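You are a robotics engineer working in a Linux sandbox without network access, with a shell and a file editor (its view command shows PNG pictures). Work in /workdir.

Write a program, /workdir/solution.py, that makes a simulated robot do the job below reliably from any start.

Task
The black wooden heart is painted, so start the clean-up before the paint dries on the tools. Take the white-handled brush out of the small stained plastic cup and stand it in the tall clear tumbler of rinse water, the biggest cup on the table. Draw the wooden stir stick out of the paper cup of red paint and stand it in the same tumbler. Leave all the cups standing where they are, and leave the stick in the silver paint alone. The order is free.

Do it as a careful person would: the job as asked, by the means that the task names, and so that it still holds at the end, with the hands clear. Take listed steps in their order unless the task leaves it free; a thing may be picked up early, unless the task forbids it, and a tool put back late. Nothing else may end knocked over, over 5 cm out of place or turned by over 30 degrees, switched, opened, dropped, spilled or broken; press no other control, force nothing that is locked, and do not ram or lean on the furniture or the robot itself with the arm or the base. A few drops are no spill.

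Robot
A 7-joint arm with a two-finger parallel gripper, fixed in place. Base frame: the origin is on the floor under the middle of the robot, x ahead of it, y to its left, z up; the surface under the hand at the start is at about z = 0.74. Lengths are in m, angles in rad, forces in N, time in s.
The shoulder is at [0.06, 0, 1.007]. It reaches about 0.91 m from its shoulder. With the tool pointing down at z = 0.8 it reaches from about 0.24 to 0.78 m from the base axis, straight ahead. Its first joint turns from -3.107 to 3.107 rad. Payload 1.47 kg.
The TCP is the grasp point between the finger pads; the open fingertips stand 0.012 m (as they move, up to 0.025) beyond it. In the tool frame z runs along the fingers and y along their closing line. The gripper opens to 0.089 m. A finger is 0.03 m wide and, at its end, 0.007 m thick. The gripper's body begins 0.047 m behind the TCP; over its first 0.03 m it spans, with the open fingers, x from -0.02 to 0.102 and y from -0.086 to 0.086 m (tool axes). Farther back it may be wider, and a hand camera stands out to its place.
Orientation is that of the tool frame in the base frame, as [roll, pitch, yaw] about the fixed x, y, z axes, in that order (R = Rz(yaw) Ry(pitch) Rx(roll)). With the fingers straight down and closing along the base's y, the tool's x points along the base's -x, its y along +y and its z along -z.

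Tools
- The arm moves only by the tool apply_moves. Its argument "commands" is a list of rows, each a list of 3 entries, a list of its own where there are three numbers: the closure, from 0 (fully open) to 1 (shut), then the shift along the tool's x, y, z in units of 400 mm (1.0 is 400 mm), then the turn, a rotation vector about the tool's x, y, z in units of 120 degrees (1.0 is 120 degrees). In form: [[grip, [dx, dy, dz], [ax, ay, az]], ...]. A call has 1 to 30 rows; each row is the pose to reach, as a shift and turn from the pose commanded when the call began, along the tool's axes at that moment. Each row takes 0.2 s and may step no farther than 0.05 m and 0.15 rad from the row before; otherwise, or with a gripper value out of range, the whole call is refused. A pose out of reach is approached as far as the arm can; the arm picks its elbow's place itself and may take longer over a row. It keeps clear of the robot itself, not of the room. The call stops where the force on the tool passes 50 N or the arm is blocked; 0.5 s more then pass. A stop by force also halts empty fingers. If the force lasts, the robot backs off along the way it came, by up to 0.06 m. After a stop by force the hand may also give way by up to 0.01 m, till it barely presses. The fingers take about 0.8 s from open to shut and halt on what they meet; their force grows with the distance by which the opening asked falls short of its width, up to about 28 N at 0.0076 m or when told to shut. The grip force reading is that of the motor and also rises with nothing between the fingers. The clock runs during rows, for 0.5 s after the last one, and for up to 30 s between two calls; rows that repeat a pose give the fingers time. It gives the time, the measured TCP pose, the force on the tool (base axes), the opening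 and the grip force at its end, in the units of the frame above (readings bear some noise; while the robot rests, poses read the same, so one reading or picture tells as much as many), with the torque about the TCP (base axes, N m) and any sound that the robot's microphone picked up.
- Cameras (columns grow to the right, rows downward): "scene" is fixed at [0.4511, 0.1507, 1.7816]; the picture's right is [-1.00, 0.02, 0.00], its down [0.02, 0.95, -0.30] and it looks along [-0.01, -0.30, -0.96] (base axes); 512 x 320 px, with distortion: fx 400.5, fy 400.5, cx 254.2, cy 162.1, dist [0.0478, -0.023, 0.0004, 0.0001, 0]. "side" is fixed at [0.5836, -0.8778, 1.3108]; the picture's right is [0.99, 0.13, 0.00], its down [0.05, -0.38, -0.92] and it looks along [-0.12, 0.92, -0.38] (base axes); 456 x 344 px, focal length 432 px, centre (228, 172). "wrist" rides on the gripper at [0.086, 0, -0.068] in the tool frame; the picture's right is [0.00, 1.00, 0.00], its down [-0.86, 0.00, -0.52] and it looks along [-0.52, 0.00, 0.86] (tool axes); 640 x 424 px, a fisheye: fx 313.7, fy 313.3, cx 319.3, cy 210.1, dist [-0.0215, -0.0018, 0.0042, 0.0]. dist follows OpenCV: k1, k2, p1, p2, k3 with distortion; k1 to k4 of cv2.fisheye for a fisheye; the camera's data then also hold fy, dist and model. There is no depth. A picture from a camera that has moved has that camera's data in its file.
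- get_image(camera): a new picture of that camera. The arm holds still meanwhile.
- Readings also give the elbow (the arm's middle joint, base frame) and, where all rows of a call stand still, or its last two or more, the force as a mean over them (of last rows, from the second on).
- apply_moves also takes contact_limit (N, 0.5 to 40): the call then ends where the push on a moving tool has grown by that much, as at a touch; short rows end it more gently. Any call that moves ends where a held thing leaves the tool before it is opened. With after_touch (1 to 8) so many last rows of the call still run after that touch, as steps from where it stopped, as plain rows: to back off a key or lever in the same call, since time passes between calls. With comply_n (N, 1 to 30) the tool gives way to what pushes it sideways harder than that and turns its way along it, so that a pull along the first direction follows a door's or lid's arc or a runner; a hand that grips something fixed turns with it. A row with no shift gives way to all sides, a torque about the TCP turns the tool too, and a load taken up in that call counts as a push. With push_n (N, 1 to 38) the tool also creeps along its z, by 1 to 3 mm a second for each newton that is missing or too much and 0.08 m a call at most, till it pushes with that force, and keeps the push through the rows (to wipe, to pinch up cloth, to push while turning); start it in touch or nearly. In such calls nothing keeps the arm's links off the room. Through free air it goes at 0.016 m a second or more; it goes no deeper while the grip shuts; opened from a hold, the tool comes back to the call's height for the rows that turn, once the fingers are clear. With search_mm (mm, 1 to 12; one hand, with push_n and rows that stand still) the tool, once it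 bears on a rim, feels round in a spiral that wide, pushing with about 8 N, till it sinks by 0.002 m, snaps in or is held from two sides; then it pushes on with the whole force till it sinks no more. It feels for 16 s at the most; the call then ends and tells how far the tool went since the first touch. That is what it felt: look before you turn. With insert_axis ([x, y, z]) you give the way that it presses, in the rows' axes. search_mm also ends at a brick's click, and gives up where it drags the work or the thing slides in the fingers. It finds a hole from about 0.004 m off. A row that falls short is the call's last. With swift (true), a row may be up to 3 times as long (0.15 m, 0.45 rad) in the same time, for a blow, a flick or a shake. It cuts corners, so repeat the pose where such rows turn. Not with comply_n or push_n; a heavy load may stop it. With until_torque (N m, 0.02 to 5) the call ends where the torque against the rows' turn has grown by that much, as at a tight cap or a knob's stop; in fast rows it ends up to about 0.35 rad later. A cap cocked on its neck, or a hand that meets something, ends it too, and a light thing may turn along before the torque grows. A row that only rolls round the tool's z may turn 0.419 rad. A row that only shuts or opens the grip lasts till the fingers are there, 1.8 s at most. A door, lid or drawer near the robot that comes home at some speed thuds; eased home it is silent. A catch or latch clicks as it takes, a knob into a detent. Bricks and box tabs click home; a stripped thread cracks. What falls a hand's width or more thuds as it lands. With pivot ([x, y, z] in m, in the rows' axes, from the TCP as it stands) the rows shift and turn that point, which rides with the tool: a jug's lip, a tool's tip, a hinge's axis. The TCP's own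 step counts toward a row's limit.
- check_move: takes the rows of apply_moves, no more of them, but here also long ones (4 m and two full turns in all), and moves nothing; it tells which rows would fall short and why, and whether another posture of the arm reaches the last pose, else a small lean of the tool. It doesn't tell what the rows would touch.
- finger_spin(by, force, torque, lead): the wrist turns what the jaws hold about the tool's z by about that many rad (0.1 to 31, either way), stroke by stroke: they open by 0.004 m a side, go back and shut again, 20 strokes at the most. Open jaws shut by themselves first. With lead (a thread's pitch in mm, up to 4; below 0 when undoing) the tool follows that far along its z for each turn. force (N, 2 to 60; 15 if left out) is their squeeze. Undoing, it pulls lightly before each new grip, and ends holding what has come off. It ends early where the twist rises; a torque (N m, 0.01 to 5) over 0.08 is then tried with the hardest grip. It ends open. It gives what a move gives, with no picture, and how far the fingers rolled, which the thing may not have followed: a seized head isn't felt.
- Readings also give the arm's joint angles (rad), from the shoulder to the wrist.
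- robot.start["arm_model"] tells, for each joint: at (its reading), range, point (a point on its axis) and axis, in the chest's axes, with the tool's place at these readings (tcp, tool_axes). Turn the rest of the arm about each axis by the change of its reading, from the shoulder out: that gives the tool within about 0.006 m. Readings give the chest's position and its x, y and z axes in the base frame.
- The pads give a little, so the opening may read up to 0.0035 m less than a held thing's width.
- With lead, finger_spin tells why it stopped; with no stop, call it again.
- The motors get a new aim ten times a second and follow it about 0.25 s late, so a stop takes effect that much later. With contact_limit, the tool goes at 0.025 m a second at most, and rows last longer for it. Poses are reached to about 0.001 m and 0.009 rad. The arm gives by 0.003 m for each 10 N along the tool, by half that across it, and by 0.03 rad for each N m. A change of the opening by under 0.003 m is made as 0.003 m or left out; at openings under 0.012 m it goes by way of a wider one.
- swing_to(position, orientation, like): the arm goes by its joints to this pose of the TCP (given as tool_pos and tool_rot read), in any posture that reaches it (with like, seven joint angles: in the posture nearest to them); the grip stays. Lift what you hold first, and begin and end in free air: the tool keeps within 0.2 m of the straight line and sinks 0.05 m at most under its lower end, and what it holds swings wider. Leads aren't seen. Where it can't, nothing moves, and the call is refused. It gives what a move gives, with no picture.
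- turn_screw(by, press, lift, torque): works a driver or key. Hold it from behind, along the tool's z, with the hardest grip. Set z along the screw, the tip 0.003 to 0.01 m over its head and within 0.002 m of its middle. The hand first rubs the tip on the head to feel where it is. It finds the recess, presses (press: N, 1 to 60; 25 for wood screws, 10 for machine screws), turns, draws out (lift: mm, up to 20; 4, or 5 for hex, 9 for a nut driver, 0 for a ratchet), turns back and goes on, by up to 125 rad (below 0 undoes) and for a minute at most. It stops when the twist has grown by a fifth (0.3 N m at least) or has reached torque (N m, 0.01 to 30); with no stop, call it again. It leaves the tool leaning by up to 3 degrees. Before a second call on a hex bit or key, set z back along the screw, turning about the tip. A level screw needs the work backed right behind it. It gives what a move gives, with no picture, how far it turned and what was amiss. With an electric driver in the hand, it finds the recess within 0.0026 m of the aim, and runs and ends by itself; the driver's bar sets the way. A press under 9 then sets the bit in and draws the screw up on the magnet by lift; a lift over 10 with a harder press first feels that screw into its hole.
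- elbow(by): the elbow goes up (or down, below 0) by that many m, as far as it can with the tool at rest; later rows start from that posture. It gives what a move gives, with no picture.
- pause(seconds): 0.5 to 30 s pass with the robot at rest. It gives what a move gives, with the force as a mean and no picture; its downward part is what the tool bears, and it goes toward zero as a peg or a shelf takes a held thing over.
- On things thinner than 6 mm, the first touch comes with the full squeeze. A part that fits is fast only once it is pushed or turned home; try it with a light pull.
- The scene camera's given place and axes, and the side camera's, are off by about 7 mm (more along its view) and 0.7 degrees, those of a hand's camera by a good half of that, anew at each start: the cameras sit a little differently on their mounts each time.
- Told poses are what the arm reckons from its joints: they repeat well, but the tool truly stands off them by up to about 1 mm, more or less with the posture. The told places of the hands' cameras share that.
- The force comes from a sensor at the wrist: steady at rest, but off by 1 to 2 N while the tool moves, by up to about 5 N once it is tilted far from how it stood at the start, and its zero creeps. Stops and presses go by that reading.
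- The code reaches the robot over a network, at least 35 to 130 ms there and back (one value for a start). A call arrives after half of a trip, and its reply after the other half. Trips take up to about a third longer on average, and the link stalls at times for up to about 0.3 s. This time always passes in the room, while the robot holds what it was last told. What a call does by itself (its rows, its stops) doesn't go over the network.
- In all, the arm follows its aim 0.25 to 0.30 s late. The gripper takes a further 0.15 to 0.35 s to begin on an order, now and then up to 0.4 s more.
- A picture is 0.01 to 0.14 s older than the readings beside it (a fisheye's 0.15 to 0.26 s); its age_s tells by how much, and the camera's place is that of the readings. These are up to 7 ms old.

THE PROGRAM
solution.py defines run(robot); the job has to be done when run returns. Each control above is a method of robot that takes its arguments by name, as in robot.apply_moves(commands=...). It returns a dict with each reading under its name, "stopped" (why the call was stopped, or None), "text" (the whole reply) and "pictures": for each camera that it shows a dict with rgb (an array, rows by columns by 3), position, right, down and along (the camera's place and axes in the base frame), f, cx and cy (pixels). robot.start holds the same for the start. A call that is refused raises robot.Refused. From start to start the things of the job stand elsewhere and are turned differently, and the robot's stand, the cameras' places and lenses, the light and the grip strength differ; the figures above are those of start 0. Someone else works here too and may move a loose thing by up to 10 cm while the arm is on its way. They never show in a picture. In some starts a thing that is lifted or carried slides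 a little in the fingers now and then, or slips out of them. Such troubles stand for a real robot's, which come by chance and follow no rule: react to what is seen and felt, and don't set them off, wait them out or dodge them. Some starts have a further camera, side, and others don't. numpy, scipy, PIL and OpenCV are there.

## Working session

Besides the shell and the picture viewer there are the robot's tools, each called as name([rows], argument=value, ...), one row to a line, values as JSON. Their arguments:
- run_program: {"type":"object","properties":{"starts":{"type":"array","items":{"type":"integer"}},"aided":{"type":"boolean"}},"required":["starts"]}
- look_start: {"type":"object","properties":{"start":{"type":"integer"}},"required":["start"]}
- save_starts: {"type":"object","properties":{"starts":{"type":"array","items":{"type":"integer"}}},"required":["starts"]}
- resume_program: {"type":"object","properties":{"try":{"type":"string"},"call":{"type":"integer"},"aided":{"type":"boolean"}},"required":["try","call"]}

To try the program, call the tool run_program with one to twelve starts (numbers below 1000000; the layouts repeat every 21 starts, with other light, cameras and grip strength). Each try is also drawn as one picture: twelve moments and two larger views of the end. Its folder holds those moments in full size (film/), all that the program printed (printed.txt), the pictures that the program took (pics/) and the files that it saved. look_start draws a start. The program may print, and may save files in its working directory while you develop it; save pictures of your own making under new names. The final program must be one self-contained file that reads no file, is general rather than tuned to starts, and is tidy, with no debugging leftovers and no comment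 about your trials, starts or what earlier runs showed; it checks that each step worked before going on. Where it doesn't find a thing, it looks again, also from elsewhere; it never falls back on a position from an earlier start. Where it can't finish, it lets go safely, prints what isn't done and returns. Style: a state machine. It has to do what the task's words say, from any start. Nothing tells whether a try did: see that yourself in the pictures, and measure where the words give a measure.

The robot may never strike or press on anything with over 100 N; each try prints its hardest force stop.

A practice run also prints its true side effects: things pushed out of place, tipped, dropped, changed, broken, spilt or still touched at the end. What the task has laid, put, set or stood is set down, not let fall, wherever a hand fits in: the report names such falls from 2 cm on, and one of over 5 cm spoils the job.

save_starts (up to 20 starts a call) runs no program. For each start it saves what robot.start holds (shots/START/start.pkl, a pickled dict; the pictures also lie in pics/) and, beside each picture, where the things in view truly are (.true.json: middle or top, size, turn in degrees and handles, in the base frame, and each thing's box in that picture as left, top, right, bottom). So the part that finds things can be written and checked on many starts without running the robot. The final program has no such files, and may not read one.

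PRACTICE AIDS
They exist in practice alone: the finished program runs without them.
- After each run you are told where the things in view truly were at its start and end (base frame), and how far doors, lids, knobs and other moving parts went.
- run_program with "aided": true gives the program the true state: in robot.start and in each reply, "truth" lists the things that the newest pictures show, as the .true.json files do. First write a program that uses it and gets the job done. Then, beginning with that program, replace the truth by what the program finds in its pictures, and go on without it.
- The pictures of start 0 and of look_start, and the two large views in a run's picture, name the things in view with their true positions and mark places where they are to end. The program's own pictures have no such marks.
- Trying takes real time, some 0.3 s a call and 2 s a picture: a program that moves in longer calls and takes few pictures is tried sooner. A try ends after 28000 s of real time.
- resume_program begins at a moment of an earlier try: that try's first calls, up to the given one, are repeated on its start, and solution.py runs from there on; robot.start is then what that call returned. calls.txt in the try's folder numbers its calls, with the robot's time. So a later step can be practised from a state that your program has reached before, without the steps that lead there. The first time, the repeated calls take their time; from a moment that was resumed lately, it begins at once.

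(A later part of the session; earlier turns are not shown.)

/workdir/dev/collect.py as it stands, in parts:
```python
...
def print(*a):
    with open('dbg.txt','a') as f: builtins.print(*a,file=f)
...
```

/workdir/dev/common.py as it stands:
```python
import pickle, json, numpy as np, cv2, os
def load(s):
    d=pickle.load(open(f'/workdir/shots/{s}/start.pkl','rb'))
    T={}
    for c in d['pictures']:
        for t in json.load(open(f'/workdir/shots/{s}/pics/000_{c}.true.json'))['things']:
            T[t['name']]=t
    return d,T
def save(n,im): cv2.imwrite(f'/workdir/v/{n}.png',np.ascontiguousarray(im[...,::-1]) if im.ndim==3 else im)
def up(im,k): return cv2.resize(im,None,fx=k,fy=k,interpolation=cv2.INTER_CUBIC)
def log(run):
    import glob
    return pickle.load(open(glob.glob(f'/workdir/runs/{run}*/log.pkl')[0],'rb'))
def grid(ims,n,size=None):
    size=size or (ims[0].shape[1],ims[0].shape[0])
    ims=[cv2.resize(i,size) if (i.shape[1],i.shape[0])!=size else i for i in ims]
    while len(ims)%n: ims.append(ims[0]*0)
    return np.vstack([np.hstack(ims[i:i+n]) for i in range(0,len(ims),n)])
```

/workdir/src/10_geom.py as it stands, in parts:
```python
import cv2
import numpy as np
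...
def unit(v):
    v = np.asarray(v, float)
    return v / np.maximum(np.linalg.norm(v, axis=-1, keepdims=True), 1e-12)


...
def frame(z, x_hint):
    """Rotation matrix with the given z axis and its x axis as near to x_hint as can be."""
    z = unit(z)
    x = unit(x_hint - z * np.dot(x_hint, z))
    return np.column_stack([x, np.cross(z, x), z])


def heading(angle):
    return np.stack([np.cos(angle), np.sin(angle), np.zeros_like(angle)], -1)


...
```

run_program(starts=[2,17,4,9,11,14,16,20], aided=true)

```text
start 2: the program ran to its end; ended at 28 s after 35 calls; force stops 0; side effects: none; picture: runs/006_start2/film.png
truly, at the start (base frame, m): art brush middle [0.872, -0.067, 0.814], turned 179.0 degrees; rinse cup middle [0.294, -0.139, 0.795], turned 117.0 degrees; red stir stick middle [0.627, -0.154, 0.791], turned -20.0 degrees; gold paint flip lid middle [0.582, -0.354, 0.836], turned to -0.0 degrees (shut 0.0, open 150.0); gold paint cap middle [0.582, -0.354, 0.824], turned -1.0 degrees
truly, at the end (base frame, m): art brush middle [0.872, -0.067, 0.814], turned 179.0 degrees; rinse cup middle [0.294, -0.139, 0.795], turned 117.0 degrees; red stir stick middle [0.627, -0.154, 0.791], turned -20.0 degrees; pearl paint flip lid middle [0.607, -0.298, 0.836], turned to -0.0 degrees (shut 0.0, open 150.0); red paint cup middle [0.635, -0.139, 0.768], turned -6.0 degrees; pearl paint cap middle [0.607, -0.298, 0.824], turned -5.0 degrees; red paint tube middle [0.673, -0.04, 0.83], turned 173.0 degrees; gold paint flip lid middle [0.582, -0.354, 0.836], turned to -0.0 degrees (shut 0.0, open 150.0); gold paint cap middle [0.582, -0.354, 0.824], turned -1.0 degrees; pearl paint bottle middle [0.607, -0.298, 0.784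], turned -5.0 degrees; tube cap middle [0.673, -0.04, 0.751], turned 173.0 degrees; gold paint bottle middle [0.582, -0.354, 0.784], turned -1.0 degrees
truly, parts that move: gold paint flip lid turns from 0 (shut) to 150 (open) degrees: -0 at the start, -0 to -0 on the way, -0 at the end; pearl paint flip lid turns from 0 (shut) to 150 (open) degrees: -0 at the start, -0 to -0 on the way, -0 at the end

start 17: the program ran to its end; ended at 37 s after 35 calls; force stops 0; side effects: none; picture: runs/006_start17/film.png
truly, at the start (base frame, m): art brush middle [0.822, -0.117, 0.814], turned 179.0 degrees; rinse cup middle [0.408, -0.625, 0.795], turned -163.0 degrees; red stir stick middle [0.577, -0.204, 0.791], turned -20.0 degrees; red paint tube middle [0.623, -0.09, 0.83], turned 173.0 degrees; texture paste tube middle [0.68, -0.061, 0.837], turned 169.0 degrees; red paint cup middle [0.585, -0.189, 0.768], turned -6.0 degrees
truly, at the end (base frame, m): art brush middle [0.822, -0.117, 0.814], turned 179.0 degrees; rinse cup middle [0.408, -0.625, 0.795], turned -163.0 degrees; red stir stick middle [0.577, -0.204, 0.791], turned -20.0 degrees; gold paint flip lid middle [0.532, -0.404, 0.836], turned to -0.0 degrees (shut 0.0, open 150.0); gold paint cap middle [0.532, -0.404, 0.824], turned -1.0 degrees; gold paint bottle middle [0.532, -0.404, 0.784], turned -1.0 degrees; pearl paint flip lid middle [0.557, -0.348, 0.836], turned to -0.0 degrees (shut 0.0, open 150.0); pearl paint cap middle [0.557, -0.348, 0.824], turned -5.0 degrees; portion cup middle [0.691, -0.549, 0.766], turned 157.0 degrees; pearl paint bottle middle [0.557, -0.348, 0.784], turned -5.0 degrees; portion cup middle [0.694, -0.421, 0.766], turned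 161.0 degrees; painted heart middle [0.747, -0.507, 0.795], turned -90.0 degrees; craft brush middle [0.448, -0.878, 0.744], turned 180.0 degrees
truly, parts that move: pearl paint flip lid turns from 0 (shut) to 150 (open) degrees: -0 at the start, -0 to -0 on the way, -0 at the end; gold paint flip lid turns from 0 (shut) to 150 (open) degrees: -0 at the start, -0 to -0 on the way, -0 at the end

start 4: the program ran to its end; ended at 31 s after 35 calls; force stops 0; side effects: none; picture: runs/006_start4/film.png
truly, at the start (base frame, m): art brush middle [0.822, -0.067, 0.814], turned 179.0 degrees; rinse cup middle [0.229, -0.063, 0.795], turned 163.0 degrees; red stir stick middle [0.577, -0.154, 0.791], turned -20.0 degrees; tote lid middle [0.525, 0.445, 0.886], turned -90.0 degrees; storage tote middle [0.525, 0.445, 0.737], turned -90.0 degrees
truly, at the end (base frame, m): art brush middle [0.822, -0.067, 0.814], turned 179.0 degrees; rinse cup middle [0.229, -0.063, 0.795], turned 163.0 degrees; red stir stick middle [0.577, -0.154, 0.791], turned -20.0 degrees; red paint tube middle [0.623, -0.04, 0.83], turned 173.0 degrees; red paint cup middle [0.585, -0.139, 0.768], turned -6.0 degrees
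truly, parts that move: pearl paint flip lid turns from 0 (shut) to 150 (open) degrees: -0 at the start, -0 to -0 on the way, -0 at the end; gold paint flip lid turns from 0 (shut) to 150 (open) degrees: -0 at the start, -0 to -0 on the way, -0 at the end

start 9: the program ran to its end; ended at 30 s after 35 calls; force stops 0; side effects: none; picture: runs/006_start9/film.png
truly, at the start (base frame, m): art brush middle [0.822, -0.017, 0.814], turned 179.0 degrees; rinse cup middle [0.266, -0.061, 0.795], turned 17.0 degrees; red stir stick middle [0.577, -0.104, 0.791], turned -20.0 degrees; red paint tube middle [0.623, 0.01, 0.83], turned 173.0 degrees; texture paste tube middle [0.68, 0.039, 0.837], turned 169.0 degrees; pearl paint flip lid middle [0.557, -0.248, 0.836], turned to -0.0 degrees (shut 0.0, open 150.0); red paint cup middle [0.585, -0.089, 0.768], turned -6.0 degrees; pearl paint cap middle [0.557, -0.248, 0.824], turned -5.0 degrees; tube cap middle [0.623, 0.01, 0.751], turned 173.0 degrees; gold paint cup middle [0.647, -0.108, 0.768], turned -10.0 degrees; gold paint flip lid middle [0.532, -0.304, 0.836], turned to -0.0 degrees (shut 0.0, open 150.0); gold paint cap middle [0.532, -0.304, 0.824], turned -1.0 degrees; pearl paint bottle middle [0.557, -0.248, 0.784], turned -5.0 degrees; silver stir stick middle [0.732, -0.046, 0.791], turned 87.0 degrees; tube cap middle [0.68, 0.039, 0.754], turned 169.0 degrees; silver paint cup middle [0.714, -0.045, 0.768], turned -14.0 degrees
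truly, at the end (base frame, m): art brush middle [0.822, -0.017, 0.814], turned 179.0 degrees; rinse cup middle [0.266, -0.061, 0.795], turned 17.0 degrees; red stir stick middle [0.577, -0.104, 0.791], turned -20.0 degrees; red paint tube middle [0.623, 0.01, 0.83], turned 173.0 degrees; red paint cup middle [0.585, -0.089, 0.768], turned -6.0 degrees; pearl paint flip lid middle [0.557, -0.248, 0.836], turned to -0.0 degrees (shut 0.0, open 150.0); pearl paint cap middle [0.557, -0.248, 0.824], turned -5.0 degrees; gold paint flip lid middle [0.532, -0.304, 0.836], turned to -0.0 degrees (shut 0.0, open 150.0); tube cap middle [0.623, 0.01, 0.751], turned 173.0 degrees; gold paint cap middle [0.532, -0.304, 0.824], turned -1.0 degrees; pearl paint bottle middle [0.557, -0.248, 0.784], turned -5.0 degrees
truly, parts that move: pearl paint flip lid turns from 0 (shut) to 150 (open) degrees: -0 at the start, -0 to -0 on the way, -0 at the end; gold paint flip lid turns from 0 (shut) to 150 (open) degrees: -0 at the start, -0 to -0 on the way, -0 at the end

start 11: the program ran to its end; ended at 31 s after 35 calls; force stops 0; side effects: none; picture: runs/006_start11/film.png
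truly, at the start (base frame, m): art brush middle [0.822, -0.017, 0.814], turned 179.0 degrees; rinse cup middle [0.285, -0.042, 0.795], turned 9.0 degrees; red stir stick middle [0.577, -0.104, 0.791], turned -20.0 degrees; gold paint flip lid middle [0.532, -0.304, 0.836], turned to -0.0 degrees (shut 0.0, open 150.0); gold paint cap middle [0.532, -0.304, 0.824], turned -1.0 degrees; pearl paint flip lid middle [0.557, -0.248, 0.836], turned to -0.0 degrees (shut 0.0, open 150.0); pearl paint cap middle [0.557, -0.248, 0.824], turned -5.0 degrees
truly, at the end (base frame, m): art brush middle [0.822, -0.017, 0.814], turned 179.0 degrees; rinse cup middle [0.285, -0.042, 0.795], turned 9.0 degrees; red stir stick middle [0.577, -0.104, 0.791], turned -20.0 degrees; red paint tube middle [0.623, 0.01, 0.83], turned 173.0 degrees; red paint cup middle [0.585, -0.089, 0.768], turned -6.0 degrees; pearl paint flip lid middle [0.557, -0.248, 0.836], turned to -0.0 degrees (shut 0.0, open 150.0); pearl paint cap middle [0.557, -0.248, 0.824], turned -5.0 degrees; tube cap middle [0.623, 0.01, 0.751], turned 173.0 degrees; texture paste tube middle [0.68, 0.039, 0.837], turned 169.0 degrees; gold paint flip lid middle [0.532, -0.304, 0.836], turned to -0.0 degrees (shut 0.0, open 150.0); pearl paint bottle middle [0.557, -0.248, 0.784], turned -5.0 degrees; gold paint cap middle [0.532, -0.304, 0.824], turned -1.0 degrees
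truly, parts that move: gold paint flip lid turns from 0 (shut) to 150 (open) degrees: -0 at the start, -0 to -0 on the way, -0 at the end; pearl paint flip lid turns from 0 (shut) to 150 (open) degrees: -0 at the start, -0 to -0 on the way, -0 at the end

start 14: the program ran to its end; ended at 34 s after 35 calls; force stops 0; side effects: none; picture: runs/006_start14/film.png
truly, at the start (base frame, m): art brush middle [0.872, -0.067, 0.814], turned 179.0 degrees; rinse cup middle [0.427, -0.066, 0.795], turned 24.0 degrees; red stir stick middle [0.627, -0.154, 0.791], turned -20.0 degrees; red paint tube middle [0.673, -0.04, 0.83], turned 173.0 degrees; texture paste tube middle [0.73, -0.011, 0.837], turned 169.0 degrees; tube cap middle [0.673, -0.04, 0.751], turned 173.0 degrees; red paint cup middle [0.635, -0.139, 0.768], turned -6.0 degrees
truly, at the end (base frame, m): art brush middle [0.872, -0.067, 0.814], turned 179.0 degrees; rinse cup middle [0.427, -0.066, 0.795], turned 24.0 degrees; red stir stick middle [0.627, -0.154, 0.791], turned -20.0 degrees; red paint tube middle [0.673, -0.04, 0.83], turned 173.0 degrees; red paint cup middle [0.635, -0.139, 0.768], turned -6.0 degrees; texture paste tube middle [0.73, -0.011, 0.837], turned 169.0 degrees; tube cap middle [0.673, -0.04, 0.751], turned 173.0 degrees; pearl paint flip lid middle [0.607, -0.298, 0.836], turned to -0.0 degrees (shut 0.0, open 150.0); pearl paint cap middle [0.607, -0.298, 0.824], turned -5.0 degrees; gold paint cup middle [0.697, -0.158, 0.768], turned -10.0 degrees; tube cap middle [0.73, -0.011, 0.754], turned 169.0 degrees; pearl paint bottle middle [0.607, -0.298, 0.784], turned -5.0 degrees; gold paint flip lid middle [0.582, -0.354, 0.836], turned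 to -0.0 degrees (shut 0.0, open 150.0); gold paint cap middle [0.582, -0.354, 0.824], turned -1.0 degrees; silver paint cup middle [0.764, -0.095, 0.768], turned -14.0 degrees; silver stir stick middle [0.782, -0.096, 0.791], turned 87.0 degrees
truly, parts that move: pearl paint flip lid turns from 0 (shut) to 150 (open) degrees: -0 at the start, -0 to -0 on the way, -0 at the end; gold paint flip lid turns from 0 (shut) to 150 (open) degrees: -0 at the start, -0 to -0 on the way, -0 at the end

start 16: the program ran to its end; ended at 32 s after 35 calls; force stops 0; side effects: none; picture: runs/006_start16/film.png
truly, at the start (base frame, m): art brush middle [0.822, -0.117, 0.814], turned 179.0 degrees; rinse cup middle [0.321, -0.151, 0.795], turned -2.0 degrees; red stir stick middle [0.577, -0.204, 0.791], turned -20.0 degrees; pearl paint flip lid middle [0.557, -0.348, 0.836], turned to -0.0 degrees (shut 0.0, open 150.0); pearl paint cap middle [0.557, -0.348, 0.824], turned -5.0 degrees; gold paint flip lid middle [0.532, -0.404, 0.836], turned to -0.0 degrees (shut 0.0, open 150.0); gold paint cap middle [0.532, -0.404, 0.824], turned -1.0 degrees; pearl paint bottle middle [0.557, -0.348, 0.784], turned -5.0 degrees; gold paint bottle middle [0.532, -0.404, 0.784], turned -1.0 degrees; red paint cup middle [0.585, -0.189, 0.768], turned -6.0 degrees; red paint tube middle [0.623, -0.09, 0.83], turned 173.0 degrees; gold paint cup middle [0.647, -0.208, 0.768], turned -10.0 degrees; texture paste tube middle [0.68, -0.061, 0.837], turned 169.0 degrees; tube cap middle [0.623, -0.09, 0.751], turned 173.0 degrees
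truly, at the end (base frame, m): art brush middle [0.822, -0.117, 0.814], turned 179.0 degrees; rinse cup middle [0.321, -0.151, 0.795], turned -2.0 degrees; red stir stick middle [0.577, -0.204, 0.791], turned -20.0 degrees; red paint tube middle [0.623, -0.09, 0.83], turned 173.0 degrees; red paint cup middle [0.585, -0.189, 0.768], turned -6.0 degrees; pearl paint flip lid middle [0.557, -0.348, 0.836], turned to -0.0 degrees (shut 0.0, open 150.0); pearl paint cap middle [0.557, -0.348, 0.824], turned -5.0 degrees; tube cap middle [0.623, -0.09, 0.751], turned 173.0 degrees; texture paste tube middle [0.68, -0.061, 0.837], turned 169.0 degrees; gold paint flip lid middle [0.532, -0.404, 0.836], turned to -0.0 degrees (shut 0.0, open 150.0); pearl paint bottle middle [0.557, -0.348, 0.784], turned -5.0 degrees; gold paint cup middle [0.647, -0.208, 0.768], turned -10.0 degrees; gold paint cap middle [0.532, -0.404, 0.824], turned -1.0 degrees; tube cap middle [0.68, -0.061, 0.754], turned 169.0 degrees; gold paint bottle middle [0.532, -0.404, 0.784], turned -1.0 degrees
truly, parts that move: pearl paint flip lid turns from 0 (shut) to 150 (open) degrees: -0 at the start, -0 to -0 on the way, -0 at the end; gold paint flip lid turns from 0 (shut) to 150 (open) degrees: -0 at the start, -0 to -0 on the way, -0 at the end

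start 20: the program ran to its end; ended at 29 s after 35 calls; force stops 0; side effects: none; picture: runs/006_start20/film.png
truly, at the start (base frame, m): art brush middle [0.822, -0.017, 0.814], turned 179.0 degrees; rinse cup middle [0.296, -0.009, 0.795], turned 76.0 degrees; red stir stick middle [0.577, -0.104, 0.791], turned -20.0 degrees; tote lid middle [0.525, 0.495, 0.886], turned -90.0 degrees
truly, at the end (base frame, m): art brush middle [0.822, -0.017, 0.814], turned 179.0 degrees; rinse cup middle [0.296, -0.009, 0.795], turned 76.0 degrees; red stir stick middle [0.577, -0.104, 0.791], turned -20.0 degrees; red paint tube middle [0.623, 0.01, 0.83], turned 173.0 degrees; red paint cup middle [0.585, -0.089, 0.768], turned -6.0 degrees; tube cap middle [0.623, 0.01, 0.751], turned 173.0 degrees; texture paste tube middle [0.68, 0.039, 0.837], turned 169.0 degrees; pearl paint flip lid middle [0.557, -0.248, 0.836], turned to -0.0 degrees (shut 0.0, open 150.0); pearl paint cap middle [0.557, -0.248, 0.824], turned -5.0 degrees
truly, parts that move: pearl paint flip lid turns from 0 (shut) to 150 (open) degrees: -0 at the start, -0 to -0 on the way, -0 at the end; gold paint flip lid turns from 0 (shut) to 150 (open) degrees: -0 at the start, -0 to -0 on the way, -0 at the end
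```

```bash
cd /workdir; cut -c1-200 runs/006_start17/dbg.txt | grep -v "^every\|^all" | head -24;  cd dev; python3 -c "
from common import *
S=(2,17,4,9,11,14,16,20)
L=log('006_start2')
save('e0',grid([l['rgb'] for l in L[:4]],2))
ims=[]
for s in S:
    L=log('006_start%d'%s)
    for i in (7,8,9): ims.append(up(L[i]['rgb'][150:260,215:375],2))
save('e1',grid(ims,6,(260,179)))
"
```

```text
survey True 3.7 [0.406 0.    1.12 ] [ 0.000e+00 -8.360e-01 -2.000e-03  2.456e+00  3.000e-03  1.040e+00
 -2.000e-03] [ 0.   -0.84  0.    2.45 -0.    1.04 -0.  ] [-0.0002 -0.0003 -0.0005]
survey True 7.0 [0.677 0.097 1.101] [ 0.031  0.147  0.182  1.66  -0.227  0.878  0.112] [ 0.21  0.14 -0.01  1.66 -0.18  0.87  0.08] [ 0.0001 -0.0003 -0.0006]
survey True 10.1 [ 0.68  -0.173  1.101] [-0.291  0.22  -0.024  1.557  0.187  0.911 -0.099] [-0.33  0.22  0.01  1.56  0.17  0.91 -0.09] [ 0.0004  0.0007 -0.0004]
survey True 12.8 [ 0.412 -0.325  1.119] [-0.497 -0.374 -0.211  2.154 -0.113  0.862 -0.009] [-0.75 -0.36  0.    2.15  0.01  0.85 -0.1 ] [ 0.0005  0.0002 -0.0001]
red stir stick True 15.8 [ 0.559 -0.199  0.993] [-0.298 -0.068 -0.086  2.21   0.03   0.553 -0.059] [-0.38 -0.07  0.    2.21  0.03  0.55 -0.07] [-0.     -0.0003  0.0004]
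red stir stick True 18.3 [ 0.53  -0.125  0.989] [-0.449 -0.293  0.188  2.541 -0.696  0.265  0.417] [-0.41 -0.3   0.15  2.54 -0.71  0.27  0.43] [ 0.0003 -0.0001  0.0001]
red stir stick True 20.7 [ 0.491 -0.236  0.99 ] [ 0.209 -0.368 -0.744  2.541  0.305  0.236 -0.232] [-0.39 -0.27 -0.13  2.49  0.81  0.35 -0.59] [ 0.0001 -0.0003  0.0003]
art brush True 24.2 [ 0.803 -0.114  0.994] [ 0.197  0.771 -0.595  1.115  0.517  0.941 -0.243] [-0.15  0.69  0.    1.14  0.01  0.87 -0.02] [0.0002 0.0004 0.001 ]
art brush True 26.7 [ 0.761 -0.05   0.99 ] [ 0.698  0.555 -0.841  1.766  0.216  0.302 -0.218] [ 0.1   0.4  -0.17  1.74 -0.61  0.37  0.36] [ 0.0004 -0.0005  0.0003]
art brush True 29.0 [ 0.744 -0.164  0.99 ] [ 0.012  0.429 -0.335  1.689  0.937  0.51  -0.562] [-0.42  0.41  0.17  1.72  0.63  0.39 -0.39] [-0.0001  0.     -0.0004]
would fall short: row 1 (row 1: the arm is stretched; short by 0.036 m and 0.052 rad; no clear posture reaches the last pose from here; it does with the tool turned by [-0.105, -0.506, 0.07] rad about
rinse cup False 34.2 [ 0.45  -0.621  1.009] [-0.96   1.112 -0.497  0.281  0.518  1.567 -0.136] None [0.001  0.0001 0.0004]
rinse cup True 36.5 [ 0.452 -0.575  0.998] [-0.101  0.805 -1.168  1.471  0.642  0.86  -0.466] [-0.86  0.47 -0.06  1.49 -0.35  0.78  0.09] [-0.0002 -0.0002 -0.0003]
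```

View /workdir/v/e0.png

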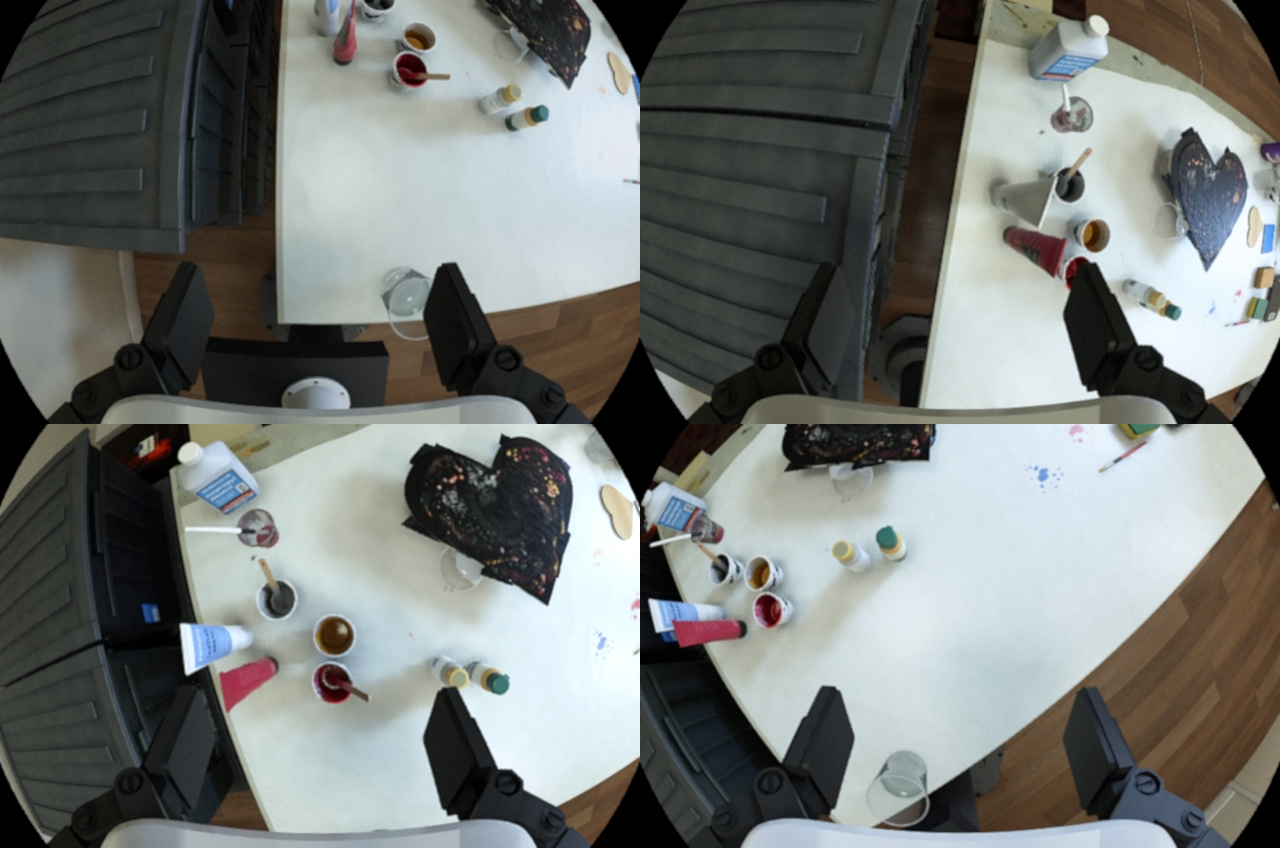

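View /workdir/v/e1.png

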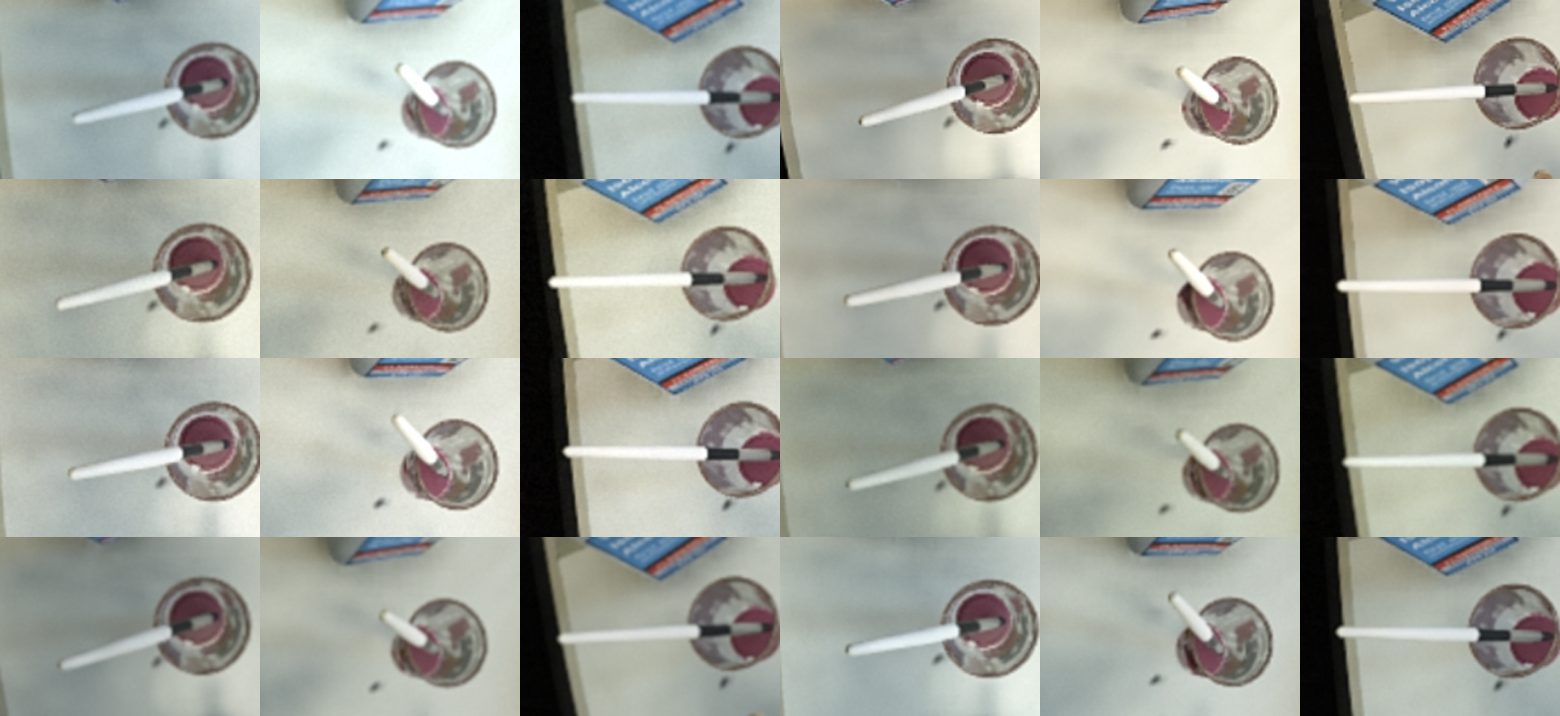

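```bash
cd /workdir/dev; python3 -c "
from common import *
S=(2,17,4,9,11,14,16,20)
ims=[]
for s in S[:6]:
    L=log('006_start%d'%s)
    for i in (4,5,6,10,11): ims.append(up(L[i]['rgb'][135:295,230:410],2))
save('e1',grid(ims,5,(300,266))[:1064])
"
```

```text
(no output)
```

View /workdir/v/e1.png

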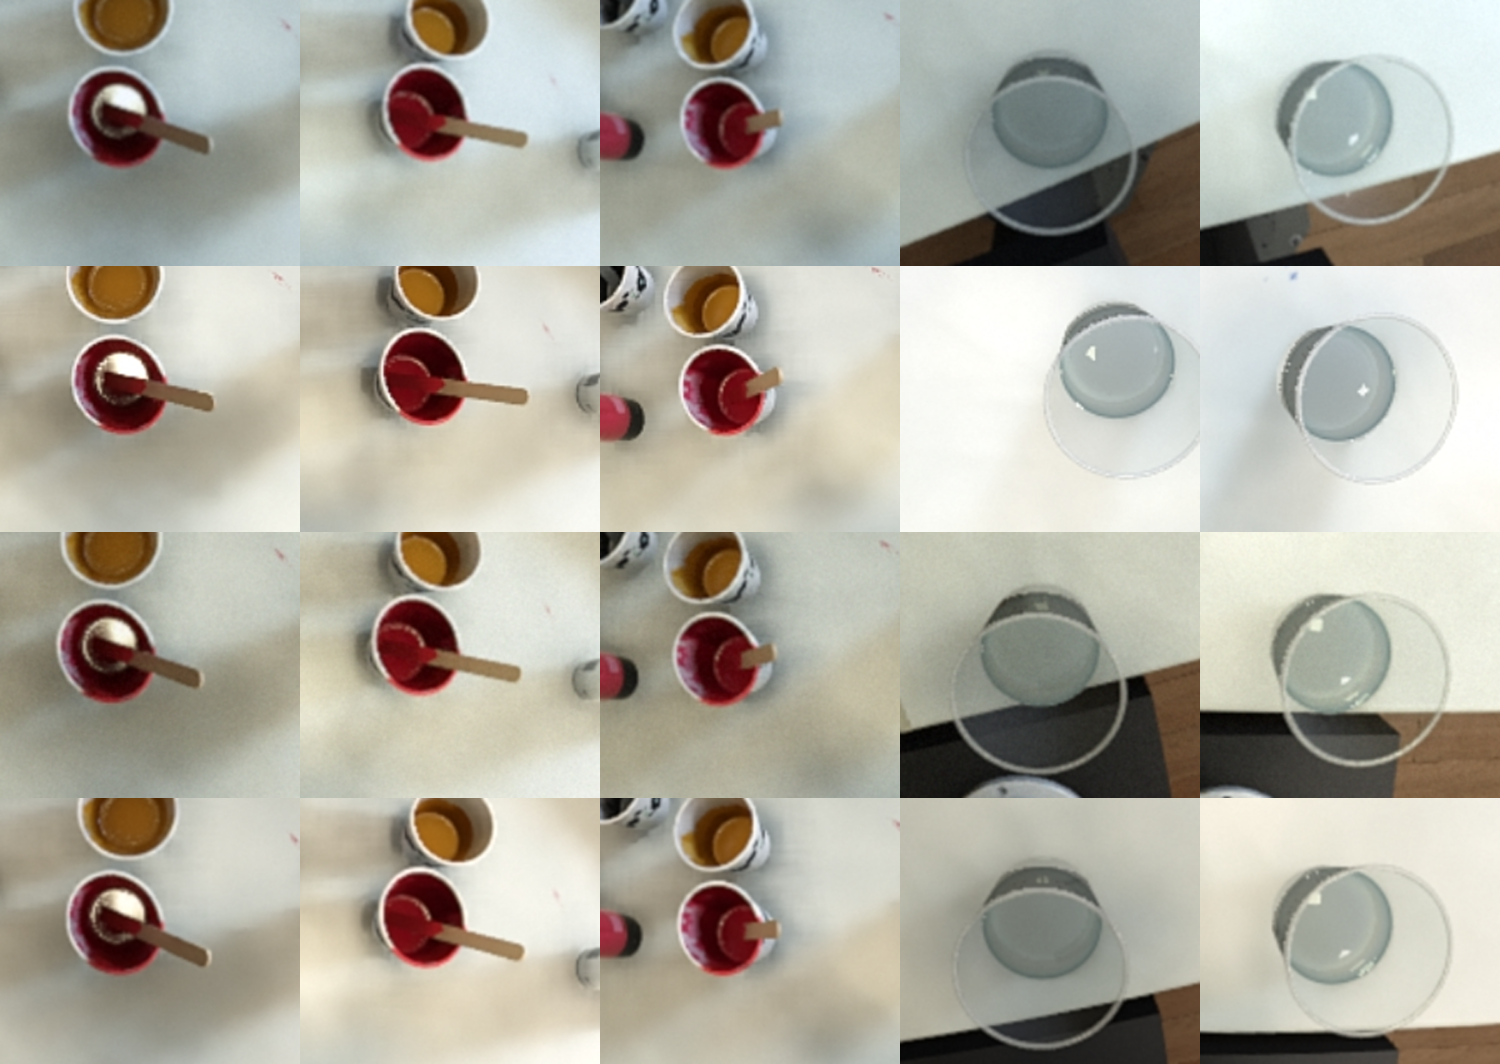

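```bash
cd /workdir; cat > src/30_view.py <<'E'
def fingertip_reach(opening):
    """How far the fingertips stand beyond the TCP; they swing on links as the gripper shuts."""
    return np.sqrt(0.055 ** 2 - (opening / 2 - 0.009) ** 2) - 0.030


def hand_boxes(opening):
    """The hand as boxes in the tool frame, each (x from, to, y from, to, z from, to)."""
    gap, tip = opening / 2, fingertip_reach(opening)
    side = [(-0.015, 0.015, gap, gap + 0.007, tip - 0.012, tip),
            (-0.016, 0.016, gap, gap + 0.012, tip - 0.040, tip - 0.012),
            (-0.018, 0.018, gap, gap + 0.024, tip - 0.055, tip - 0.040),
            (-0.019, 0.019, gap, gap + 0.036, tip - 0.070, tip - 0.052),
            (-0.020, 0.020, 0.0, 0.062 + 0.55 * gap, -0.100, -0.047)]
    mirrored = [(x0, x1, -y1, -y0, z0, z1) for x0, x1, y0, y1, z0, z1 in side]
    return side + mirrored + [(-0.030, 0.030, -0.055, 0.055, -0.100, -0.062),
                              (-0.040, 0.040, -0.055, 0.055, -0.250, -0.100),
                              (-0.065, -0.040, -0.030, 0.030, -0.145, -0.100),
                              (0.065, 0.110, -0.020, 0.020, -0.095, -0.047)]


def box_points(boxes, spacing):
    """Points on the faces of the boxes."""
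    points = []
    for box in boxes:
        ticks = [np.linspace(a, b, 2 + int((b - a) / spacing)) for a, b in zip(box[::2], box[1::2])]
        grid = np.stack(np.meshgrid(*ticks, indexing="ij"), -1)
        inside = np.zeros(grid.shape[:3], bool)
        inside[1:-1, 1:-1, 1:-1] = True
        points.append(grid[~inside])
    return np.vstack(points)


def ramp(value, low, high):
    return np.clip((value - low) / (high - low), 0, 1)


def disc(diameter):
    return cv2.getStructuringElement(cv2.MORPH_ELLIPSE, (diameter, diameter))


class View:
    """One picture of the wrist camera: its geometry, and maps of what the pixels look like."""

    def __init__(self, picture, pos, rot, opening, mount_shift=np.zeros(3)):
        self.picture, self.pos, self.rot, self.opening = picture, pos, rot, opening
        self.eye = np.array(picture["position"]) + rot @ mount_shift
        self.axes = np.array([picture["right"], picture["down"], picture["along"]], float)
        self.shape = picture["rgb"].shape[:2]

    def project(self, points):
        """Pixel columns and rows of points in the base frame."""
        camera = self.picture
        local = ((points - self.eye) @ self.axes.T).astype(np.float32)
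        radius = np.hypot(local[..., 0], local[..., 1]) + 1e-9
        angle = np.arctan2(radius, local[..., 2])
        square = np.minimum(angle * angle, 2)
        k1, k2, k3, k4 = (float(k) for k in camera["dist"])
        scale = angle * (1 + square * (k1 + square * (k2 + square * (k3 + square * k4)))) / radius
        return (float(camera["cx"]) + float(camera["f"]) * scale * local[..., 0],
                float(camera["cy"]) + float(camera["fy"]) * scale * local[..., 1])

    def sample(self, image, points):
        """Values of a map at points in the base frame; zero outside the picture."""
        cols, rows = self.project(points)
        pad = -cols.size % 1024
        maps = [np.pad(a.ravel(), (0, pad)).reshape(-1, 1024) for a in (cols, rows)]
        values = cv2.remap(image, *maps, cv2.INTER_LINEAR)
        return values.reshape(-1, *image.shape[2:])[:cols.size].reshape(cols.shape + image.shape[2:])

    @cached_property
    def seen(self):
        """1 where the picture shows the room, 0 on the hand and outside the lens's circle."""
        mask = np.zeros(self.shape, np.uint8)
        cv2.circle(mask, (int(self.picture["cx"]), int(self.picture["cy"])), int(1.02 * self.picture["f"]), 1, -1)
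        for box in hand_boxes(self.opening)[:11]:
            corners = np.column_stack(self.project(self.pos + box_points([box], 1) @ self.rot.T))
            cv2.fillConvexPoly(mask, cv2.convexHull(np.round(corners).astype(np.int32)), 0)
        return cv2.erode(mask, disc(7)).astype(np.float32)

    @cached_property
    def colours(self):
        """Logarithms of brightness, red over green and green over blue, all zero for the table's paper."""
        rgb = cv2.GaussianBlur(self.picture["rgb"].astype(np.float32), (0, 0), 0.7) + 6
        pixels = rgb[self.seen > 0][::5]
        level = pixels.mean(1)
        paper = np.median(pixels[level > 0.8 * np.percentile(level, 95)], axis=0)
        red, green, blue = np.log(rgb / paper).transpose(2, 0, 1)
        return np.log((rgb / paper).mean(2)), red - green, green - blue
E
sed -i 's/^import cv2$/from functools import cached_property\n\nimport cv2/' src/10_geom.py
cat >> dev/common.py <<'E'
import glob
def lib():
    import types
    m=types.ModuleType('m'); src=''.join(open(f).read()+'\n\n' for f in sorted(glob.glob('/workdir/src/*.py')))
    open('/tmp/lib.py','w').write(src); exec(compile(src,'/tmp/lib.py','exec'),m.__dict__); return m
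def truth(L,name):
    for l in L[::-1]:
        tr=l['truth']; tr=tr['things'] if isinstance(tr,dict) else tr
        for t in tr:
            if t['name']==name: return t
def taxis(t):
    az=np.radians(t['yaw']-90); k=np.radians(t['tilt']); return np.array([np.cos(az)*np.sin(k),np.sin(az)*np.sin(k),np.cos(k)])
np.set_printoptions(suppress=True,precision=4,linewidth=160)
E
cat > dev/d.py <<'E'
from common import *
m=lib()
ims=[]
for s in (2,17,4,9,11,14,16,20):
    L=log('006_start%d'%s)
    V=[m.View(l,*l['tool'],l['grip']) for l in L]
    mx=np.max([v.colours[0] for v in V[:4]],0)
    im=np.dstack([np.clip(np.exp(mx)*200,0,255).astype(np.uint8)]*3)
    im[cv2.morphologyEx(V[0].seen,cv2.MORPH_GRADIENT,np.ones((2,2)))>0]=(255,0,0)
    for sg in (-1,1):
        u,v=V[0].project(V[0].pos+V[0].rot@[0.015,sg*0.048,0.012]); im[int(v)-1:int(v)+1,int(u)-1:int(u)+1]=(0,255,0)
    ims.append(im[230:])
save('e0',grid(ims,2))
E
cd dev; python3 d.py
```

```text
(no output)
```

View /workdir/v/e0.png

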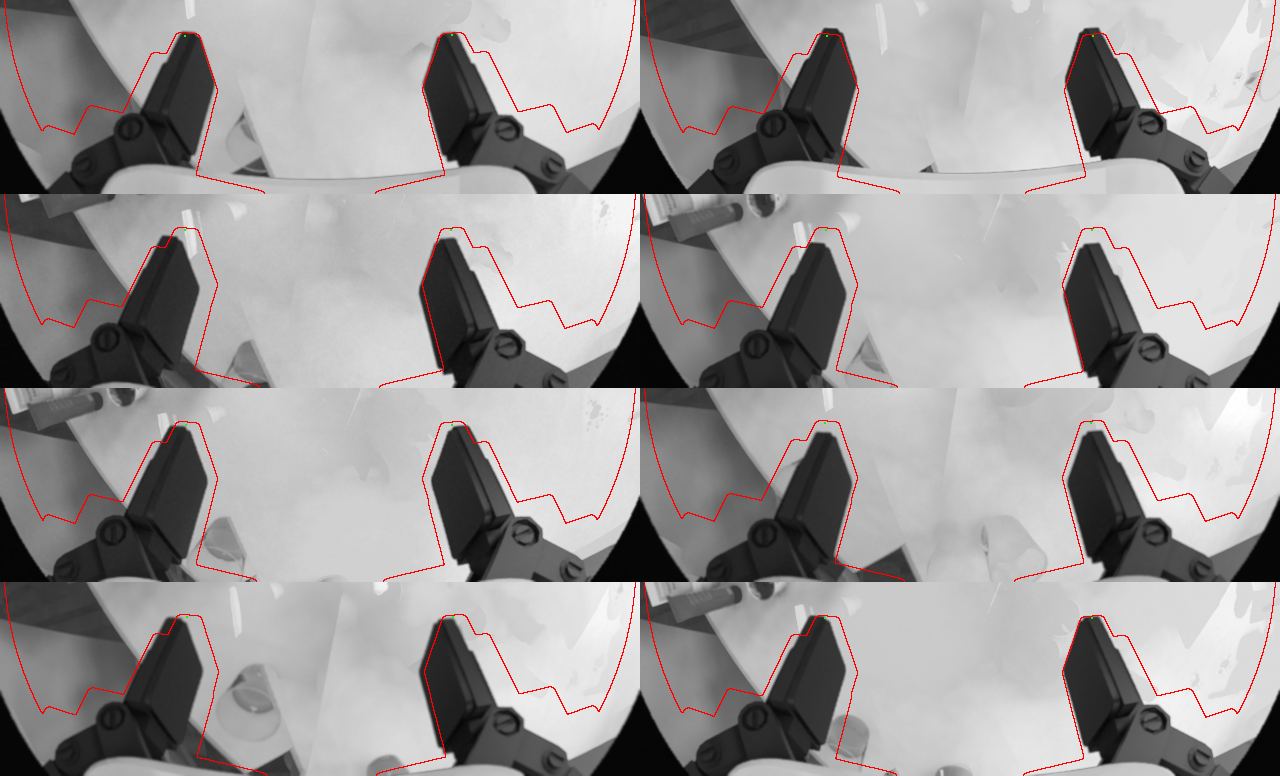

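```bash
cd /workdir; cat >> src/30_view.py <<'E'


def find_mount_shift(views):
    """How far the camera sits from its told place, from where the open fingertips appear; None if unseen."""
    view = views[0]
    darkness = 1 - ramp(np.exp(np.max([v.colours[0] for v in views], 0)), 0.3, 0.6)
    corners = np.array([[0.0145, side * (view.opening / 2 + 0.0035), 0.012] for side in (-1, 1)])
    corners = view.pos + corners @ view.rot.T
    found = []
    for col, row in np.column_stack(view.project(corners)).astype(int):
        window = darkness[row - 35:row + 40, col - 40:col + 40]
        labels = ndimage.label(ndimage.binary_opening(window > 0.5, np.ones((3, 5))))[0]
        finger = labels == np.bincount(labels[-1], minlength=2)[1:].argmax() + 1
        top = finger.any(1).argmax()
        if top < 3 or not 6 <= finger[top + 2].sum() <= 28:
            return None
        tip = (window * ndimage.binary_dilation(finger, iterations=2))[top - 3:top + 4]
        middle = ndimage.center_of_mass(tip)[1]
        edge = top + 3.5 - tip[:, int(middle) - 2:int(middle) + 4].sum(0).mean()
        found.append((col - 40 + middle, row - 35 + edge))
    fit = optimize.least_squares(
        lambda shift: (np.column_stack(view.project(corners - view.rot @ shift)) - found).ravel(),
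        np.full(3, 1e-3), diff_step=0.1, x_scale=1e-3)
    return fit.x if np.linalg.norm(fit.x) < 0.016 and np.abs(fit.fun).max() < 4 else None
E
cat > dev/d.py <<'E'
from common import *
m=lib()
ims=[];P={}
for s in (2,17,4,9,11,14,16,20):
    L=log('006_start%d'%s)
    V=[m.View(l,*l['tool'],l['grip']) for l in L]
    sh=m.find_mount_shift(V[:4]); print(s,sh, m.find_mount_shift(V[4:]))
    V=[m.View(l,*l['tool'],l['grip'],sh) for l in L]
    row=[]
    for name,idx in (('red stir stick',(4,5)),('art brush',(7,9))):
        t=truth(L,name); u=taxis(t); c=np.array(t['centre']); top=c+u*t['size'][2]/2
        for i in idx:
            w=m.unit(np.cross(u,V[i].eye-c))
            pts=top-np.arange(-0.02,0.18,0.0005)[None,:,None]*u+np.arange(-0.012,0.012,0.0005)[:,None,None]*w
            im=V[i].sample(L[i]['rgb'],pts).copy(); im[24,::20]=(0,255,0); im[:,40]=(0,0,255); row.append(im)
            P.setdefault((name,i),[]).append(V[i].sample(np.dstack(V[i].colours),pts[24,40::20]))
    ims.append(np.hstack(row))
save('e0',np.vstack(ims))
for k,v in P.items():
    print(k); print(np.round(np.mean(v,0).T,2)); print(np.round(np.std(v,0).T,2)[:,2])
E
cd dev; python3 d.py
```

```text
2 [-0.0001  0.0003 -0.0023] [ 0.0005  0.0013 -0.0029]
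17 [-0.0015 -0.0001 -0.0037] [-0.0019 -0.0007 -0.0043]
4 [-0.0026  0.0042  0.006 ] [-0.0026  0.0049  0.0061]
9 [0.     0.0021 0.0061] [-0.0002  0.0021  0.0063]
11 [-0.0055  0.0002  0.0062] [-0.0056  0.0004  0.0062]
14 [-0.0003 -0.0001  0.004 ] [-0.0004 -0.0001  0.0036]
16 [-0.0024  0.0045  0.0027] [-0.0025  0.0043  0.0029]
20 [-0.0039  0.0021  0.0026] [-0.0039  0.0024  0.0026]
('red stir stick', 4)
[[-0.28 -0.86 -0.91 -0.94 -0.96 -1.01 -1.13 -1.55 -1.76 -1.9  -2.05 -1.37 -0.77 -1.82 -0.89 -0.3  -0.31 -0.39]
 [ 0.04  0.2   0.24  0.27  0.31  0.35  0.54  1.45  1.46  1.43  1.43  0.54  0.28  1.57  0.72  0.27  0.04  0.03]
 [ 0.06  0.26  0.27  0.28  0.26  0.25  0.2  -0.06  0.01  0.03  0.06  0.15  0.07 -0.32 -0.29 -0.11  0.05  0.06]]
[0.06 0.02 0.03]
('red stir stick', 5)
[[-0.04 -0.54 -0.6  -0.63 -0.67 -0.73 -0.95 -1.38 -1.59 -1.69 -1.73 -0.42 -0.85 -0.65 -0.32 -0.23 -0.21 -0.2 ]
 [ 0.    0.15  0.18  0.21  0.24  0.25  0.58  1.66  1.71  1.75  1.75  0.23  0.05  0.05  0.04  0.04  0.04  0.03]
 [ 0.01  0.21  0.24  0.26  0.28  0.3   0.25 -0.18 -0.17 -0.2  -0.18 -0.01  0.09  0.11  0.09  0.09  0.08  0.08]]
[0.06 0.03 0.04]
('art brush', 7)
[[-0.25  0.06  0.06  0.06  0.07  0.08  0.09  0.09  0.1   0.04 -1.18 -1.22 -0.72 -0.32 -0.37 -0.79 -0.83 -0.48]
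 [-0.02 -0.02 -0.02 -0.02 -0.02 -0.02 -0.02 -0.02 -0.01 -0.01 -0.02 -0.01 -0.   -0.    0.    0.08  0.26  0.12]
 [ 0.   -0.05 -0.05 -0.05 -0.05 -0.06 -0.05 -0.05 -0.05 -0.05 -0.03 -0.03 -0.    0.01  0.   -0.05 -0.11 -0.02]]
[0.02 0.   0.01]
('art brush', 9)
[[-0.87  0.15  0.17  0.19  0.19  0.19  0.18  0.18  0.18 -0.12 -1.38 -1.39 -0.44 -0.33 -0.4  -1.14 -0.71 -0.03]
 [ 0.02  0.    0.    0.    0.   -0.   -0.   -0.   -0.01 -0.01 -0.04 -0.05 -0.01 -0.01 -0.    0.11  0.19  0.01]
 [ 0.06 -0.02 -0.03 -0.03 -0.04 -0.04 -0.04 -0.04 -0.04 -0.05 -0.09 -0.07 -0.01 -0.01 -0.01 -0.07 -0.    0.  ]]
[0.02 0.   0.01]
```

View /workdir/v/e0.png

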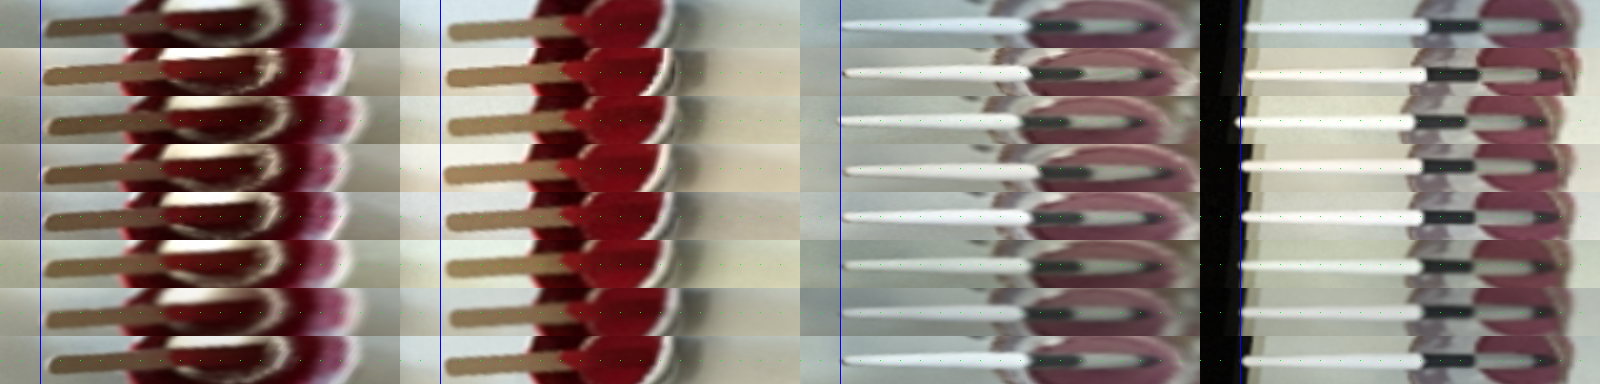

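```bash
cd /workdir; cat > dev/d.py <<'E'
from common import *
m=lib()
zs=np.arange(0.74,0.865,0.002); Rs=np.arange(0.024,0.05,0.0005); ph=np.linspace(0,2*np.pi,72,endpoint=False)
A=0;B=0;n=0
for s in (2,17,4,9,11,14,16,20):
    L=log('006_start%d'%s)
    V=[m.View(l,*l['tool'],l['grip']) for l in L]
    sh=m.find_mount_shift(V[:4])
    V=[m.View(l,*l['tool'],l['grip'],sh) for l in L]
    c=np.array(truth(L,'rinse cup')['centre'])*[1,1,0]
    for v in V[10:12]:
        pts=c+zs[:,None,None,None]*m.UP+Rs[None,:,None,None]*m.heading(ph)[None,None]
        Lm=v.sample(v.colours[0],pts); g=np.gradient(Lm,axis=1)*2
        A=A+(g/(np.abs(g)+0.02)).mean(2); B=B+(g**2/(g**2+0.02**2)).mean(2); n+=1
A/=n;B/=n
im=np.hstack([np.clip(128+A*200,0,255),B*300]).clip(0,255).astype(np.uint8)[::-1]
save('e0',cv2.resize(im,None,fx=8,fy=8,interpolation=0))
for nm,X in (('signed',A),('abs',B)):
    from scipy import ndimage
    for i,j in zip(*np.nonzero((X==ndimage.maximum_filter(X,7))&(X>0.3))): print(nm,zs[i],Rs[j],X[i,j])
E
cd dev; python3 d.py
```

```text
signed 0.776 0.03800000000000001 0.68513256
signed 0.8500000000000001 0.041500000000000016 0.39720422
abs 0.752 0.03550000000000001 0.58952516
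abs 0.776 0.03800000000000001 0.85210586
abs 0.792 0.03250000000000001 0.72289675
abs 0.8480000000000001 0.04400000000000002 0.65027905
```

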